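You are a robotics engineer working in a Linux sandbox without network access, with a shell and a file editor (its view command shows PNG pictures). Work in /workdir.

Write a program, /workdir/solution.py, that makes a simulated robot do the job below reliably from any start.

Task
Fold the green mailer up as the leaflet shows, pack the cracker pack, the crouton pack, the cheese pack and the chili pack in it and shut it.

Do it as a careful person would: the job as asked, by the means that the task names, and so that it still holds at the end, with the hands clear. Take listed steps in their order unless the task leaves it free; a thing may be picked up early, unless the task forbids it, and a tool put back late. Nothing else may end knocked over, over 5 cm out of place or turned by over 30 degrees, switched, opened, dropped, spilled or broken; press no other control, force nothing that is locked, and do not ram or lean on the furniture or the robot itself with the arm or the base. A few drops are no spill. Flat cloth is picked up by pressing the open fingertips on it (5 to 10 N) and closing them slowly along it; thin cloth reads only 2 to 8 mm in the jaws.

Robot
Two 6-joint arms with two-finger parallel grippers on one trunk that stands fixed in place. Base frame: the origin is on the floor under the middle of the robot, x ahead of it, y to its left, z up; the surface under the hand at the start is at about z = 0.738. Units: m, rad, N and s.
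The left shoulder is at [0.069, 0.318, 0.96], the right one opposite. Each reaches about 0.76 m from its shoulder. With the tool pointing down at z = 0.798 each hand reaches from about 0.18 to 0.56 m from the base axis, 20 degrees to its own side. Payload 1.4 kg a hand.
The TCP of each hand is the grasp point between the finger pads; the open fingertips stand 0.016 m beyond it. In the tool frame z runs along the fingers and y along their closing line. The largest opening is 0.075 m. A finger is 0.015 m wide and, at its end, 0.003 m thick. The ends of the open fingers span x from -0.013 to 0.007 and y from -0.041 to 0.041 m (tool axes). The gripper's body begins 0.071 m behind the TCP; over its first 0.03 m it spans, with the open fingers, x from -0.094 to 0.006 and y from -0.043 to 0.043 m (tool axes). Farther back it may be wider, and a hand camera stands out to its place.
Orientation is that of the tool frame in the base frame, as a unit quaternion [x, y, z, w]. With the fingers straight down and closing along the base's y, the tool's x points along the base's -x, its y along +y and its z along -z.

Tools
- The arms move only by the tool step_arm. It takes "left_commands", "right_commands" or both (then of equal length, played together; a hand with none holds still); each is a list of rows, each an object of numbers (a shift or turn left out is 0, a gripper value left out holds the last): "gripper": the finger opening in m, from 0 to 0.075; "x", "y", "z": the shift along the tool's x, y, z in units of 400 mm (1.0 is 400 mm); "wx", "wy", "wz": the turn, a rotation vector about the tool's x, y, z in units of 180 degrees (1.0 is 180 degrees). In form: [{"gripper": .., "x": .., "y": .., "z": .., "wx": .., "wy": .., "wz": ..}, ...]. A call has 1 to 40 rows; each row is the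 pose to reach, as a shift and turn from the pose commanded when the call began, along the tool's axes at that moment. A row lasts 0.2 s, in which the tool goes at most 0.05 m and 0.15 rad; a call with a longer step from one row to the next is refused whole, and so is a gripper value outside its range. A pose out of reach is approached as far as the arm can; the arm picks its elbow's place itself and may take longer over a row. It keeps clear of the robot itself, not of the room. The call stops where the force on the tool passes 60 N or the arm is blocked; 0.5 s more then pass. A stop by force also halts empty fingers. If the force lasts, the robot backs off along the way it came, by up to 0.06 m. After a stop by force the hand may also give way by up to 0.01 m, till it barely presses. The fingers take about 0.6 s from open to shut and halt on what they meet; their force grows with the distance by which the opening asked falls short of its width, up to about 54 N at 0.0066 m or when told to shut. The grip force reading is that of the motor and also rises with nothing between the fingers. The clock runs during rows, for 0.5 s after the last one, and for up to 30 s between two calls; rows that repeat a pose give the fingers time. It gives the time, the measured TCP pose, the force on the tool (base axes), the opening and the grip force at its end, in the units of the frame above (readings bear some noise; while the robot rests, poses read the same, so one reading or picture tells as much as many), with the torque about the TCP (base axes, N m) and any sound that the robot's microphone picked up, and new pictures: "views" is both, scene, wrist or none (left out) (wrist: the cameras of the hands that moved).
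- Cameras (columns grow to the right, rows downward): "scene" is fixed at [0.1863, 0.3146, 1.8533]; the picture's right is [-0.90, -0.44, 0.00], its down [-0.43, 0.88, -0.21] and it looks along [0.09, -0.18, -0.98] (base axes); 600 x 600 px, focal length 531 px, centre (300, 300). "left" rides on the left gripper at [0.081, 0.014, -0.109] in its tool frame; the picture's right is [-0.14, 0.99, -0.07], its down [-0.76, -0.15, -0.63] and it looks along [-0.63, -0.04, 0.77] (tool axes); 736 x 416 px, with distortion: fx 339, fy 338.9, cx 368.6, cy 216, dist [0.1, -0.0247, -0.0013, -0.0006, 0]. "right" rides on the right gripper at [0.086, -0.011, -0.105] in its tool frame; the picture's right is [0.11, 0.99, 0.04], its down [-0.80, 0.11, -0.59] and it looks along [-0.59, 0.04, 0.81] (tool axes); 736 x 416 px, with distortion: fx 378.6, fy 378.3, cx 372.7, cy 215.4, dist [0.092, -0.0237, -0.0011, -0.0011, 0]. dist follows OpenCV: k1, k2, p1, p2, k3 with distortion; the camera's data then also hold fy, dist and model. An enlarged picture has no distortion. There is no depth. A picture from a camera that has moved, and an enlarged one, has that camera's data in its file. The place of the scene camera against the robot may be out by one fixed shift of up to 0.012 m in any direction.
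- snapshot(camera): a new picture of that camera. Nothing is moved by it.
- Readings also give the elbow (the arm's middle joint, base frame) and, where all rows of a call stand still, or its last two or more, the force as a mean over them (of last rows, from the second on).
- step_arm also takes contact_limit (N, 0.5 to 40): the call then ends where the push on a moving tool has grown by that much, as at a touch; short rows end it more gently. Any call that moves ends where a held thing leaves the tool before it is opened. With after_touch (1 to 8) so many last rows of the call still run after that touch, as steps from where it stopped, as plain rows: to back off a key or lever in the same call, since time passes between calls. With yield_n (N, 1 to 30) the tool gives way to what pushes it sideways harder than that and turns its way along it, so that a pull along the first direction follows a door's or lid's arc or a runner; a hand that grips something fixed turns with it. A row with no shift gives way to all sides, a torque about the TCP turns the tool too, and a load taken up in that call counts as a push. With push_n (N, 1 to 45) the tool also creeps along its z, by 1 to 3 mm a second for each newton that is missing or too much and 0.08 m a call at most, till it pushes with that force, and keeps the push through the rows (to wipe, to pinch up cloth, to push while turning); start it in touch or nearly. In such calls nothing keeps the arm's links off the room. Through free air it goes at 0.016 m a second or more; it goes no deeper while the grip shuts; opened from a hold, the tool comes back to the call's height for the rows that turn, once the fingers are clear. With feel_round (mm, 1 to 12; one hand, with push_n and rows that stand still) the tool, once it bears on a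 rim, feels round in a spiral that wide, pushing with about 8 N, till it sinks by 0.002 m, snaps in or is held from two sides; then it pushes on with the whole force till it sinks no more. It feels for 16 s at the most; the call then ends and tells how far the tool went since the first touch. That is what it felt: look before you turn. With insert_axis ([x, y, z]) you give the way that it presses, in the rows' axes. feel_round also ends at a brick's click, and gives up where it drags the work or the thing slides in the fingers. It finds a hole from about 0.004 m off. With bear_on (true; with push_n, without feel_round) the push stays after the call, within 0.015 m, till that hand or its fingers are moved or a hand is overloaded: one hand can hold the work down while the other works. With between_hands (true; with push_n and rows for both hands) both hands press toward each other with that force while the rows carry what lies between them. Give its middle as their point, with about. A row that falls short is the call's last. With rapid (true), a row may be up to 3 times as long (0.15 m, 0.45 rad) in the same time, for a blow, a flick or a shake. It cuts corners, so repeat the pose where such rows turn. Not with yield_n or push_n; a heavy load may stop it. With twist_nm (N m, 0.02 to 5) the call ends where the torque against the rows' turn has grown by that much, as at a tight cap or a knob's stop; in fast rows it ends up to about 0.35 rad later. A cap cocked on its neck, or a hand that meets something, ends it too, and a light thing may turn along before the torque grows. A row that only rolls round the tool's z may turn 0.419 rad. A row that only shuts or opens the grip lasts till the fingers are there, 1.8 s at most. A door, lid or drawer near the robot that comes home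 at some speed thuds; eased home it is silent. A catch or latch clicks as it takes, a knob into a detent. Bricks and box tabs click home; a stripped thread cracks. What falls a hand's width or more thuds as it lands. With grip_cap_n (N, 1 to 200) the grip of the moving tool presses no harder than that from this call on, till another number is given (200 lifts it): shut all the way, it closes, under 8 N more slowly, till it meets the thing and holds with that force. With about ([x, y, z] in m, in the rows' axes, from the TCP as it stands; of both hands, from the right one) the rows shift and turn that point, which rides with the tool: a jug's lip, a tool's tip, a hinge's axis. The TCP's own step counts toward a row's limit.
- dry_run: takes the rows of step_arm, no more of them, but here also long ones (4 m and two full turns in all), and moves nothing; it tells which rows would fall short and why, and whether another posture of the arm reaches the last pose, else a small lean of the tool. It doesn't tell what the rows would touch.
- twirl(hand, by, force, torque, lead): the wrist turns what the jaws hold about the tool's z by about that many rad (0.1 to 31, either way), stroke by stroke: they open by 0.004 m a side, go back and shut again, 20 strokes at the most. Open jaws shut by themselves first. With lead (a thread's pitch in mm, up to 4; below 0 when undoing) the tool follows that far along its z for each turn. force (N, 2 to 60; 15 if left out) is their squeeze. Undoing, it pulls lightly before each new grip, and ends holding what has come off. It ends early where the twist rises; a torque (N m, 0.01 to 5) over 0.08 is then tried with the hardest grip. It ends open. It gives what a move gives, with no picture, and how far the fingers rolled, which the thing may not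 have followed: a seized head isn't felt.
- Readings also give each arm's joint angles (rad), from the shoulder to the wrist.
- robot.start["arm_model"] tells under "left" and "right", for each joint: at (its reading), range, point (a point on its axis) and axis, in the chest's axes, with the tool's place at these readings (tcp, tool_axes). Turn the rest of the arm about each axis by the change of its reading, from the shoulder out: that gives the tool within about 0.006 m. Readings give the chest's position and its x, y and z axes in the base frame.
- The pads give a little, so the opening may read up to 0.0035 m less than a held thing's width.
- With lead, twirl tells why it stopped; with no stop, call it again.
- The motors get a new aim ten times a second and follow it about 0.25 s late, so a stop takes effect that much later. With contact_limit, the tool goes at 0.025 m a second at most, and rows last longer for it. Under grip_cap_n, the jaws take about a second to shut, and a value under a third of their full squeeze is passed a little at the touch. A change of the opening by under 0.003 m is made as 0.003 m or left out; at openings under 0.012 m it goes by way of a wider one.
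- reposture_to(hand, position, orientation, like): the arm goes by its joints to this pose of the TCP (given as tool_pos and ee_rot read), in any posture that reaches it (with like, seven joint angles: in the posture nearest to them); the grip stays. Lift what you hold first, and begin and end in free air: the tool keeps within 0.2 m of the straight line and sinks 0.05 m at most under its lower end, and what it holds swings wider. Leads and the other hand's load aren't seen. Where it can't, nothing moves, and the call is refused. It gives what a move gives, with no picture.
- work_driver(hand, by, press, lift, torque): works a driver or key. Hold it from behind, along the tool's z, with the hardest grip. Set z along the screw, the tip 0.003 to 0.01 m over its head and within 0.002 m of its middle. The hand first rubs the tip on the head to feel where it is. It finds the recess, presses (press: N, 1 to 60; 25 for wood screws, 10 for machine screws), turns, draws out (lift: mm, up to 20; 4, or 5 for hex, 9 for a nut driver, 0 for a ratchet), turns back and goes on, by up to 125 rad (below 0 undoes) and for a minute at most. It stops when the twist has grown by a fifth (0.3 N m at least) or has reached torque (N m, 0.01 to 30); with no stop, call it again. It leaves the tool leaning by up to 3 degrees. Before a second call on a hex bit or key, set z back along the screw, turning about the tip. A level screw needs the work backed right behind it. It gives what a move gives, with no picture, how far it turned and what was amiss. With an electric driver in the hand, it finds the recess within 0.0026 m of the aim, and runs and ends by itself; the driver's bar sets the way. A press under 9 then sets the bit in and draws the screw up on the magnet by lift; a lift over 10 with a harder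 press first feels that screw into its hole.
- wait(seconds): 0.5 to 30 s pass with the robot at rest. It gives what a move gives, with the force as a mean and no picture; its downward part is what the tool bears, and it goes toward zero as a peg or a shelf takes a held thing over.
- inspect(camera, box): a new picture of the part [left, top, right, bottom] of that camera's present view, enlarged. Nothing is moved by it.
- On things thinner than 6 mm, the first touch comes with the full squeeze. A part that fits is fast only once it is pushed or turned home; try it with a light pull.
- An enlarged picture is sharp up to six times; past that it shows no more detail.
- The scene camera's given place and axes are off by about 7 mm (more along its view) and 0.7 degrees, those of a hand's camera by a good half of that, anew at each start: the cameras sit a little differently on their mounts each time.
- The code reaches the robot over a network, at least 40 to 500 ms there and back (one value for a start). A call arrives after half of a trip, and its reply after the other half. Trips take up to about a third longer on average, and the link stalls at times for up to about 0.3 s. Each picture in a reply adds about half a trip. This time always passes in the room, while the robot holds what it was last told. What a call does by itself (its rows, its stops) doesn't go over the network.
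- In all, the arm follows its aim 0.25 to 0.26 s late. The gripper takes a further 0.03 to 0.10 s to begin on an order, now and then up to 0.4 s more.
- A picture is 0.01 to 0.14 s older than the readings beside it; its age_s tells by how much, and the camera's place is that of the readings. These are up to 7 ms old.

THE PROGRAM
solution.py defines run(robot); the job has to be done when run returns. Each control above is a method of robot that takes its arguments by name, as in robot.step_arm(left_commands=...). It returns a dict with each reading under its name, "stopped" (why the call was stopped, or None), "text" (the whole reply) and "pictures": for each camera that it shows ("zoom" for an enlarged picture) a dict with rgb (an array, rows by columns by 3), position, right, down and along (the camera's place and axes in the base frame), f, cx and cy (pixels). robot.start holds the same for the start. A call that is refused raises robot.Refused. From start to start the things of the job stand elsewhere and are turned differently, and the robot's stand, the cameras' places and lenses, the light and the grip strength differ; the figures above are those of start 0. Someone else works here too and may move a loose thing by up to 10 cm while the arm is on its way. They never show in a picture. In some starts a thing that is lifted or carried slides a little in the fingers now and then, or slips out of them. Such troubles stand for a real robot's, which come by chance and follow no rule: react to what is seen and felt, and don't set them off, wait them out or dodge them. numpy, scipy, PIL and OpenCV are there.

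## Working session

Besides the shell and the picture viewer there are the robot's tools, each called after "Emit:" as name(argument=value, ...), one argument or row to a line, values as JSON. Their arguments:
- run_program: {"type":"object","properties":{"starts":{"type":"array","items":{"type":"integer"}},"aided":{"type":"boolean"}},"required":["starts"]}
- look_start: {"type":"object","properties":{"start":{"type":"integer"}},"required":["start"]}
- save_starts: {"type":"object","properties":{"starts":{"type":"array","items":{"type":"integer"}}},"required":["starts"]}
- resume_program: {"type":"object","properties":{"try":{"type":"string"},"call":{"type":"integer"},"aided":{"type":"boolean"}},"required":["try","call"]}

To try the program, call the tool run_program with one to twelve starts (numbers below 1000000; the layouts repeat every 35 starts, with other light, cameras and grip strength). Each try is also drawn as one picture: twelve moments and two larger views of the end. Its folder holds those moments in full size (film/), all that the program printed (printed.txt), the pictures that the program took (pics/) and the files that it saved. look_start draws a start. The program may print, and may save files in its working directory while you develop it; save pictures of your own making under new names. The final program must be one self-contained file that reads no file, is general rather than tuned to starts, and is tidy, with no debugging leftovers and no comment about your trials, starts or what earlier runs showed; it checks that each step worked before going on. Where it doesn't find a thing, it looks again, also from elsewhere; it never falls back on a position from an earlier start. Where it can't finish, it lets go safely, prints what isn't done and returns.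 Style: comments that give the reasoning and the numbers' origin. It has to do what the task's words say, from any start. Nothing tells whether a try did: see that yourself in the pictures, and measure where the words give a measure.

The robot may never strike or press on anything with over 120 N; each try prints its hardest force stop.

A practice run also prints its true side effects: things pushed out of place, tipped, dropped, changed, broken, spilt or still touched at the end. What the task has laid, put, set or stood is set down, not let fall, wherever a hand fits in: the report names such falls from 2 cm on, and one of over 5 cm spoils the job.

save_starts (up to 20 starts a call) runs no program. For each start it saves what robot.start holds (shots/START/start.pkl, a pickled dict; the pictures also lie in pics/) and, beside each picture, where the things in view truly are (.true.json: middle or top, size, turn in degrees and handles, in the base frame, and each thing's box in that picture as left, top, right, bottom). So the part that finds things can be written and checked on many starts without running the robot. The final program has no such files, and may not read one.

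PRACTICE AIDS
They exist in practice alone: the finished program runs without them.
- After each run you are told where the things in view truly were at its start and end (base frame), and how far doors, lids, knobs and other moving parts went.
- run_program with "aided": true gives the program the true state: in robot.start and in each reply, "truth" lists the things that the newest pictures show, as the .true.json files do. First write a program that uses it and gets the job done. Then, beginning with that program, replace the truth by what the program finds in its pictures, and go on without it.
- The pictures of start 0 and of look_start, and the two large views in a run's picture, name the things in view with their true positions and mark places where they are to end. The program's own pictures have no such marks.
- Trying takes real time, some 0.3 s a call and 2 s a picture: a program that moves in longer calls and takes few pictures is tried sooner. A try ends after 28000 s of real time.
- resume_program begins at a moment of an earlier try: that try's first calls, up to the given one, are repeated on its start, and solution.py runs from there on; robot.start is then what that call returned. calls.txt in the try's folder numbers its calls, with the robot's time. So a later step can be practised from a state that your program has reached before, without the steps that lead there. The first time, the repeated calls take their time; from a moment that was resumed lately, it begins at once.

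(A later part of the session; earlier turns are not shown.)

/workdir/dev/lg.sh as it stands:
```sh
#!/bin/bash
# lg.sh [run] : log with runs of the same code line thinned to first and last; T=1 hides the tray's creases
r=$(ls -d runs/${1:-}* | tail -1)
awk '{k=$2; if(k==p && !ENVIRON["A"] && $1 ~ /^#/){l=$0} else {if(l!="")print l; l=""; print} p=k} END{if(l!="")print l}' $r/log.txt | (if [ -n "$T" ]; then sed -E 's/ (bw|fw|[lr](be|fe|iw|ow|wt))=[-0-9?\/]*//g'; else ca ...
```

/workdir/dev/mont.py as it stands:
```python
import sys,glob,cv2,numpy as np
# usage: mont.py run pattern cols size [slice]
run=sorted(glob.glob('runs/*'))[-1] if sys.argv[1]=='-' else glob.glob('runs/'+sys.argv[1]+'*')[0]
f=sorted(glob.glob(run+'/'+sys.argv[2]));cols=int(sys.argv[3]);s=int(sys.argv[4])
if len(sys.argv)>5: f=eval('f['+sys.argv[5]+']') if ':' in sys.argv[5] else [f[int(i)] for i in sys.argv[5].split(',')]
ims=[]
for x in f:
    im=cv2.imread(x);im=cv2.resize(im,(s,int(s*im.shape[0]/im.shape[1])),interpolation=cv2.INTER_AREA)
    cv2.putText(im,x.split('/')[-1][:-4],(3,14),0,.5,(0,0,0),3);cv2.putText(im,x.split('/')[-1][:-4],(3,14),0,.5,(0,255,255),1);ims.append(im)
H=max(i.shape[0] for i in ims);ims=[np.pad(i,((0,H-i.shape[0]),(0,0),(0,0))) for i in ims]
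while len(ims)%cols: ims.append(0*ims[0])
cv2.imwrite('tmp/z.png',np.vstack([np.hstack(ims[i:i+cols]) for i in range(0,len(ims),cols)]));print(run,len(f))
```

```bash
cd /workdir && A=1 T=1 W=135 dev/lg.sh; python3 dev/mont.py - 'pics/*zoom.png' 5 300
```

```text
 #531 both:1 l tip[-89 33 150] off[1 2 3] w2 F[-0.2 -0.7 -0.4] d(-2 -1 -0) llw=95 rlw=94 tf=29
 #532 both:1 l tip[-89 8 135] off[1 3 4] w2 F[-0.2 -2.7 -0.7] d(-3 2 0) llw=96 l=18 rlw=94 tf=29
 #533 both:1 l tip[-89 -18 92] off[2 4 9] w3 F[0.1 -0.8 -6.1] d(-1 5 0) llw=93 l=45 rlw=92
 #534 leave_wing:3 r tip[90 -22 87] off[0 -1 0] w12 F[-0.3 1.8 -0.7] d(-1 5 0) llw=93 l=46 rlw=88
 #535 leave_wing:4 r tip[199 -40 160] off[-2 1 3] w12 F[0.5 -2.4 1. ] d(-1 5 0) llw=93 l=46 rlw=88
LOOK 0.5s #538 t=1019 est(469.9 2.8 -90.7) d(-4.9 -1.8 -3.1 0.7) tilt0 l=46/49 tf=1/2 llw=93/90 rlw=88/90 
 #542 main:4 r tip[31 -50 133] off[1 2 -2] w75 F[0.4 -0.6 -1.8] d(2 -5 1) llw=93 l=47 rlw=88 tf=-1
 #543 leave_wing:3 l tip[-87 -30 90] off[-1 0 1] w12 F[0.2 0.1 0.1] d(3 -4 1) llw=88 l=46 rlw=88
 #544 leave_wing:4 l tip[-195 -50 160] off[1 0 1] w12 F[0. 0.3 0.2] d(3 -4 -0) llw=88 l=46 rlw=88 tf=12
 #546 press_lid:2 r tip[30 -63 108] off[0 7 3] w75 F[0.2 -1.1 -2.7] d(4 -3 -0) llw=88 l=63 rlw=88 tf=-4
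 #548 press_lid:3 r tip[30 -40 148] off[0 -4 0] w74 F[0.6 -0.1 1.8] d(3 -9 -1) llw=88 l=42 rlw=88 tf=8
LOOK 0.7s #553 t=1049 est(464.4 -2.8 -92.6) d(-3.4 2.8 -3.1 0.6) tilt0 l=?/45 tf=8/9 llw=88/90 rlw=88/90 
 #554 hold_rim:2 r tip[146 0 117] off[-1 0 -3] w30 F[0.9 -0.4 1.1] d(-3 -4 1) llw=88 l=42 rlw=88 tf=8
 #557 hold_rim:3 r tip[107 -2 56] off[5 -2 -10] w9 F[0.1 0.1 -23.6] d(-3 -4 1) llw=87 l=42 rlw=88 tf=8
CK h #558 t=1060 est(464.4 -2.8 -92.6) d(-3.4 2.8 -3.1 0.6) tilt0 l=42/45 tf=8/9 llw=87/90 rlw=88/90 
 #562 tuck_in:10 l tip[9 -19 191] off[-1 0 2] w66 F[0.5 0.4 -1. ] d(-3 -4 1) llw=87 l=41 rlw=87 tf=8
 #564 tuck_in:11 l tip[11 18 127] off[1 31 21] w66 F[0.1 0.9 -1.8] d(-4 -3 1) llw=88 l=57 rlw=88 tf=18
 #566 tuck_in:12 l tip[10 -1 87] off[0 16 -5] w66 F[-1.2 -1.3 -2.8] d(-4 -3 1) llw=89 l=80 rlw=89 tf=18
 #568 tuck_in:13 l tip[9 -4 81] off[-1 15 4] w66 F[-0.2 0.3 -4.3] d(-4 -3 1) l=88 rlw=89 tf=16
LOOK 0.5s #572 t=1080 est(466.1 -4.4 -92.8) d(-4.1 5.4 -3.1 0.8) tilt0 l=59/64 tf=16/11 llw=88/90 rlw=88/90 
 #578 main:9 l tip[-29 -64 115] off[1 2 3] w75 F[0.5 0.2 -1.8] d(-5 -4 1) llw=88 l=66 rlw=88 tf=24
 #579 press_lid:2 l tip[-31 -73 67] off[-1 5 1] w75 F[0.3 -0.8 -9. ] d(-5 -4 1) llw=89 l=88 rlw=89 tf=8
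 #581 press_lid:3 l tip[-26 -57 117] off[4 6 -2] w75 F[-0.7 -0.8 1. ] d(-5 -4 1) llw=88 l=69 rlw=88 tf=12
 #584 let_go:4 r tip[105 -1 61] off[-1 2 5] w25 F[-0.3 -0. -1.2] d(-5 -4 1) llw=88 l=67 rlw=88 tf=12
LOOK 0.7s #589 t=1110 est(463.4 0.2 -92.7) d(-1.4 0.8 -3.1 0.7) tilt0 l=67/71 tf=12/97 llw=88/90 rlw=88/90 
real 253 cpu 4
runs/059_start8 9
```

View /workdir/tmp/z.png

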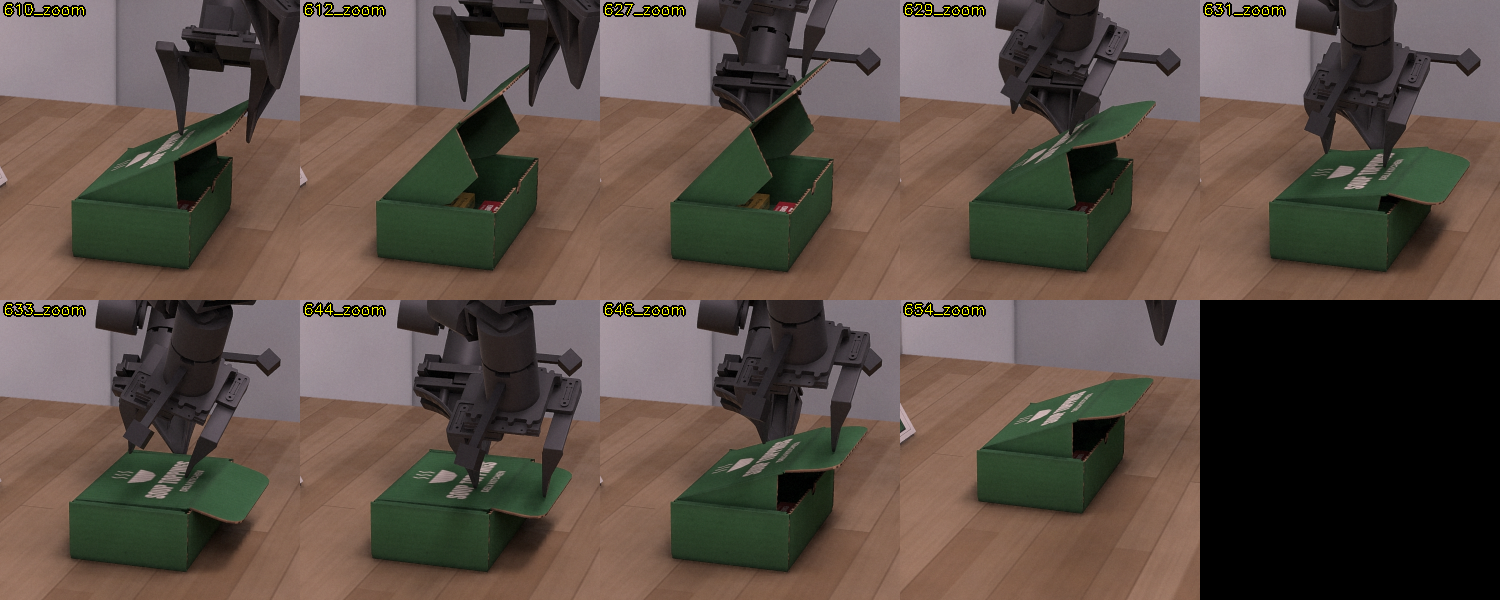

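```bash
cd /workdir && ls && ls dev src && wc -l src/*.py
```

```text
dev
pics
runs
shots
solution.py
src
start0
tmp
dev:
base0.py
build.py
dry.py
dry2.py
dry_steps.py
drylib.py
e1.py
e2.py
e3.py
e4.py
e5.py
e6.py
f1.py
f2.py
f3.py
g1.py
g2.py
g3.py
g4.py
g5.py
g6.py
g7.py
g8.py
geom.py
h1.py
h2.py
h3.py
h4.py
hook.py
kin0.py
lg.sh
mont.py

src:
a_core.py
b_vision.py
c_setup.py
d_fold.py
e_pack.py
f_shut.py
  313 src/a_core.py
  407 src/b_vision.py
  369 src/c_setup.py
  314 src/d_fold.py
   46 src/e_pack.py
   97 src/f_shut.py
 1546 total
```

```bash
cd /workdir && cat src/a_core.py
```

```text
"""Folds the green mailer, packs the four packs in it and shuts it.

Lengths are in mm, forces in N and angles in degrees (joint angles in rad).
"""
import re
from copy import copy
from dataclasses import dataclass, replace
from functools import partial

import cv2
import numpy as np
from scipy.optimize import least_squares
from scipy.spatial.transform import Rotation

LEFT, RIGHT = -1, 1                    # sides, as the sign of the mailer's X
SIDE_NAME = {LEFT: "left", RIGHT: "right"}
UP = np.array([0.0, 0.0, 1.0])


class Trouble(Exception):
    """A step can't be brought to its end."""


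def turn(vector):
    """Rotation matrix of a rotation vector in rad."""
    return cv2.Rodrigues(np.array(vector, float))[0]


def turn_of(matrix):
    """Rotation vector in rad of a rotation matrix."""
    return Rotation.from_matrix(matrix).as_rotvec()


def rx(angle):
    return turn([np.radians(angle), 0, 0])


def ry(angle):
    return turn([0, np.radians(angle), 0])


def rz(angle):
    return turn([0, 0, np.radians(angle)])


def cos(angle):
    return np.cos(np.radians(angle))


def sin(angle):
    return np.sin(np.radians(angle))


def heading(vector):
    return np.degrees(np.arctan2(vector[1], vector[0]))


def wrap(angle, period=360):
    return (angle + period / 2) % period - period / 2


def downward(camera_heading):
    """Tool axes with the fingers straight down and the camera's side at this heading."""
    return rz(camera_heading) @ np.diag([1.0, -1.0, -1.0])


# ---------------------------------------------------------------- the arms

# Link lengths and joint ranges as in robot.start["arm_model"], the ranges less 2 degrees.
SHOULDER_OUT, UPPER_ARM, FOREARM, WRIST_LINK, ELBOW_BEND = 20.0, 264.0, 252.3, 74.0, 0.2402
WRIST_TO_TIP = np.array([44.0, 0.0, 182.2])
TCP_TO_TIP = np.array([0.0, 0.0, 16.0])
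RAIL = np.array([6.0, 0.0, -87.0])     # the edge of the rail that the fingers run on, from the tip
JOINT_LOW = np.array([-2.5, -1.536, 0.33, -1.536, -1.536, -2.059])
JOINT_HIGH = np.array([2.5, 2.059, 3.054, 1.536, 1.536, 2.059])
# The joints act as springs toward their command (N mm per rad: motor torque over lag), so
# a force at the fingertips is made by commanding the joints that much past where they are.
JOINT_SPRING = np.array([78.0, 75.0, 75.0, 10.5, 10.5, 10.5]) * 1000
# What the readings leave out, with its likely size: the joints' zeros, their flex per metre
# of lever under the hand's weight, and the shift and turn of the shoulder and of the camera.
ERROR_SIZE = np.repeat([0.035, 0.035, 0.03, 0.03, 5.0, 0.012, 3.0, 0.008], 3)


def hand_shape(opening, margin):
    """Corners of the two fingers and of the rail behind them: tool axes, from the tip."""
    def solid(*cuts):
        return np.array([(x, y, z + margin) for z, left, right, near, far in cuts
                         for x in (left - margin, right + margin)
                         for y in (near - margin, far + margin)])

    inner = opening / 2
    finger = solid((0, -5, 6, inner, inner + 3), (-70, -93, 6, inner, inner + 23),
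                   (-87, -93, 6, inner, inner + 23))
    return finger, finger * (1, -1, 1), solid((-87, -97, 6, -43, 43), (-104, -97, 6, -43, 43))


@dataclass
class Aim:
    """Where the middle of the fingertips shall be, and the force they shall exert there."""
    tip: np.ndarray
    axes: np.ndarray
    force: np.ndarray = (0.0, 0.0, 0.0)
    grip: float = 0.0                  # opening
    pace: float = 30.0                 # travel per row of 0.2 s
    swing: bool = False                # go evenly by the joints, not in a straight line
    at: np.ndarray = (0.0, 0.0, 0.0)   # where on the hand the force acts, if not at the tips

    def shifted(self, by, **changes):
        return replace(self, tip=self.tip + by, **changes)


class Arm:
    """Kinematics of one arm, both as the readings have it and as it truly stands."""

    def __init__(self, side):
        self.side, self.name = side, SIDE_NAME[side]
        self.shoulder = np.array([60.0, -300.0 * side, 960.0])
        self.error, self.trim = np.zeros(len(ERROR_SIZE)), np.zeros(6)
        self.read = self.width = self.sent = self.aim = self.adrift = None

    def chain(self, q, at=(0, 0, 0)):
        """Tip and tool axes as read at joint angles q, and a hand's point's speed per joint."""
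        plane = turn([0, 0, q[0]])
        place = self.shoulder + plane[:, 0] * SHOULDER_OUT
        pivots, spindles = [self.shoulder], [UP] + [plane[:, 1]] * 3
        for length, pitch in ((UPPER_ARM, q[1]), (FOREARM, q[1] + q[2] - ELBOW_BEND),
                              (WRIST_LINK, sum(q[1:4]))):
            pivots.append(place)
            place = place + length * (plane[:, 0] * np.sin(pitch) + UP * np.cos(pitch))
        wrist = plane @ turn([0, sum(q[1:4]), 0]) @ turn([q[4], 0, 0])
        axes = wrist @ turn([0, 0, q[5]])
        tip = place + axes @ WRIST_TO_TIP
        spindles += [wrist[:, 0], wrist[:, 2]]
        return tip, axes, np.cross(spindles, tip + axes @ at - np.array(pivots + [place, place]))

    def solve(self, tip, axes):
        """The inverse of chain. Out of reach, the elbow's angle comes out below its range."""
        wrist = tip - axes @ WRIST_TO_TIP - self.shoulder
        bearing = np.arctan2(wrist[1], wrist[0])
        local = turn([0, 0, -bearing]) @ axes
        pitch = np.arctan2(local[0, 2], local[2, 2]) % (2 * np.pi)
        out = np.hypot(*wrist[:2]) - SHOULDER_OUT - WRIST_LINK * np.sin(pitch)
        up = wrist[2] - WRIST_LINK * np.cos(pitch)
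        stretch = (out ** 2 + up ** 2 - UPPER_ARM ** 2 - FOREARM ** 2) / (2 * UPPER_ARM * FOREARM)
        bend = np.arccos(np.clip(stretch, -1, 1))
        lift = np.arctan2(out, up) - np.arctan2(FOREARM * np.sin(bend),
                                                UPPER_ARM + FOREARM * np.cos(bend))
        elbow = bend + ELBOW_BEND
        return np.array([bearing, lift, elbow, pitch - lift - elbow,
                         -np.arcsin(np.clip(local[1, 2], -1, 1)),
                         np.arctan2(local[1, 0], local[1, 1])])

    def slack(self, q):
        """How far the joints truly stand from their readings q."""
        return self.error[:6] - self.error[6:12] * self.chain(q)[2][:, 2] / 1000

    def place(self, q=None):
        """True tip and tool axes at the readings q (the latest if left out)."""
        q = self.read if q is None else q
        tip, axes, _ = self.chain(q + self.slack(q))
        lean = turn(self.error[15:18])
        return self.shoulder + self.error[12:15] + lean @ (tip - self.shoulder), lean @ axes

    def camera(self, q, position, axes):
        """True place and axes of the hand's camera from those that its picture gives."""
        read_tip, read_axes, _ = self.chain(q)
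        tip, tool = self.place(q)
        return (tip + tool @ ((position - read_tip) @ read_axes + self.error[18:21]),
                tool @ turn(self.error[21:24]) @ read_axes.T @ axes)

    def command(self, aim):
        """Joint angles to command for an aim."""
        lean = turn(self.error[15:18])
        q = self.solve(self.shoulder + (aim.tip - self.shoulder - self.error[12:15]) @ lean,
                       lean.T @ aim.axes)
        return (q - self.slack(q - self.error[:6]) + self.trim
                + self.chain(q, aim.at)[2] @ aim.force / JOINT_SPRING)

    def margin(self, *aims):
        """The least room (rad) that these aims leave to the end of a joint's range."""
        q = np.array([self.command(aim) for aim in aims])
        return min((q - JOINT_LOW).min(), (JOINT_HIGH - q).min())

    def rows_to(self, aim):
        """How many rows the way from the present aim to this one takes."""
        q0, q1 = self.command(self.aim), self.command(aim)
        (tip0, axes0, _), (tip1, axes1, _) = self.chain(q0), self.chain(q1)
        angle = max(np.linalg.norm(turn_of(axes0.T @ axes1)), np.abs(q1 - q0).max() / 1.5)
        return int(max(np.linalg.norm(tip1 - tip0) / aim.pace, angle / 0.12)) + 1

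    def between(self, aim, share):
        """The TCP pose to send at this share of the way from the present aim to this one."""
        old = self.aim
        if aim.swing:
            q = (1 - share) * self.command(old) + share * self.command(aim)
        else:
            q = self.command(Aim(old.tip + share * (aim.tip - old.tip),
                                 old.axes @ turn(share * turn_of(old.axes.T @ aim.axes)),
                                 old.force + share * np.subtract(aim.force, old.force),
                                 at=old.at + share * np.subtract(aim.at, old.at)))
        tip, axes, _ = self.chain(np.clip(q, JOINT_LOW, JOINT_HIGH))
        return tip - axes @ TCP_TO_TIP, axes


class Rig:
    """The robot, moved by aims. Rows are relative, so it keeps count of what it has sent."""

    def __init__(self, robot):
        self.robot = robot
        self.arms = {side: Arm(side) for side in (LEFT, RIGHT)}
        self.clicks = 0
        self.note(robot.start)
        for arm in self.arms.values():
            self.adopt(arm)

    def note(self, reply):
        self.clicks += str(reply.get("heard")).count("click")
        for arm in self.arms.values():
            axes = Rotation.from_quat(reply[arm.name + "_ee_rot"]).as_matrix()
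            tip = 1000 * np.array(reply[arm.name + "_tool_pos"]) + axes @ TCP_TO_TIP
            arm.read, arm.width = arm.solve(tip, axes), 1000 * reply[arm.name + "_width"]
        return reply

    @staticmethod
    def adopt(arm, q=None):
        """Takes the joint angles q, or else those at which the arm stands, as its command."""
        arm.aim = Aim(*arm.place(q), grip=arm.aim.grip if arm.aim else arm.width)
        arm.trim *= 0
        arm.sent, arm.adrift = arm.between(arm.aim, 1), True

    def anchor(self, side):
        """In free air, command the present aim outright, which puts the count right."""
        arm = self.arms[side]
        try:
            if arm.adrift:
                self.note(self.robot.reposture_to(
                    hand=arm.name, position=(arm.sent[0] / 1000).tolist(),
                    orientation=Rotation.from_matrix(arm.sent[1]).as_quat().tolist()))
            arm.adrift = False
        except self.robot.Refused:
            pass

    def settle(self, side):
        """Friction and weight leave a free hand up to 7 mm off its aim; this trims that out."""
        arm = self.arms[side]
        for _ in range(3):
            if np.linalg.norm(arm.place()[0] - arm.aim.tip) < 1.5:
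                break
            arm.trim = np.clip(arm.command(arm.aim) - arm.read, -0.025, 0.025)
            self.go(side, arm.aim)

    def wait(self, seconds):
        self.note(self.robot.wait(seconds=seconds))

    def go(self, side, *aims, **options):
        return self.move({side: aims}, **options)

    def move(self, paths, **options):
        """Leads the hands through their lists of aims, in step. False if they were stopped."""
        arms = [self.arms[side] for side in paths]
        track, stages = [[(*arm.sent, arm.aim.grip) for arm in arms]], [0]
        for i in range(max(map(len, paths.values()))):
            pairs = [(arm, paths[arm.side][min(i, len(paths[arm.side]) - 1)]) for arm in arms]
            for arm, aim in pairs:
                arm.trim *= not aim.swing
            least = max(arm.rows_to(aim) for arm, aim in pairs)
            for count in range(least, 4 * least + 4):
                leg = [[(*arm.between(aim, k / count), aim.grip) for arm, aim in pairs]
                       for k in range(1, count + 1)]
                # A row may go 50 mm and 0.15 rad.
                if all(np.linalg.norm(b[0] - a[0]) < 48 and np.trace(a[1].T @ b[1]) > 2.979
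                       for old, new in zip(track[-1:] + leg, leg) for a, b in zip(old, new)):
                    break
            else:
                raise Trouble("an arm has no smooth way to where it is needed")
            track += leg
            stages += [i] * count
            for arm, aim in pairs:
                arm.aim = replace(aim, swing=False)
        for first in range(1, len(track), 40):
            commands = {}
            for arm, poses in zip(arms, zip(*track[first:first + 40])):
                start, frame = arm.sent
                commands[arm.name + "_commands"] = [
                    dict(zip(("x", "y", "z", "wx", "wy", "wz", "gripper"), map(float, (
                        *(tcp - start) @ frame / 400, *turn_of(frame.T @ axes) / np.pi,
                        np.clip(grip, 0, 75) / 1000)))) for tcp, axes, grip in poses]
                arm.sent = poses[-1][:2]
            reply = self.note(self.robot.step_arm(**commands, **options))
            # After a stop the command is where the arm stands; after a row that would meet the
            # robot itself, it is about that row.
            short = re.search(r"out of reach[^:]*: rows? (\d+)", reply["text"])
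            if short or reply["stopped"]:
                for arm, (tcp, axes, _) in zip(arms, track[first + int(short[1]) - 2 if short else 0]):
                    self.adopt(arm, short and arm.solve(tcp + axes @ TCP_TO_TIP, axes))
                    self.anchor(arm.side)
                # The robot also stops where a panel merely slides off one of the fingers.
                row = re.search(r"stopped in row (\d+).*left the tool", reply["text"])
                return bool(row) and self.move({side: path[stages[first + int(row[1]) - 1]:] or path[-1:]
                                                for side, path in paths.items()}, **options)
        return True

    def view(self, side, box=None):
        """A picture by that hand's camera, or the enlarged part box of it."""
        arm = self.arms[side]
        if box is None:
            return View(self.robot.snapshot(camera=arm.name)["pictures"][arm.name], arm)
        return View(self.robot.inspect(camera=arm.name, box=box)["pictures"]["zoom"], arm)

    def overview(self):
        return View(self.robot.snapshot(camera="scene")["pictures"]["scene"])
```

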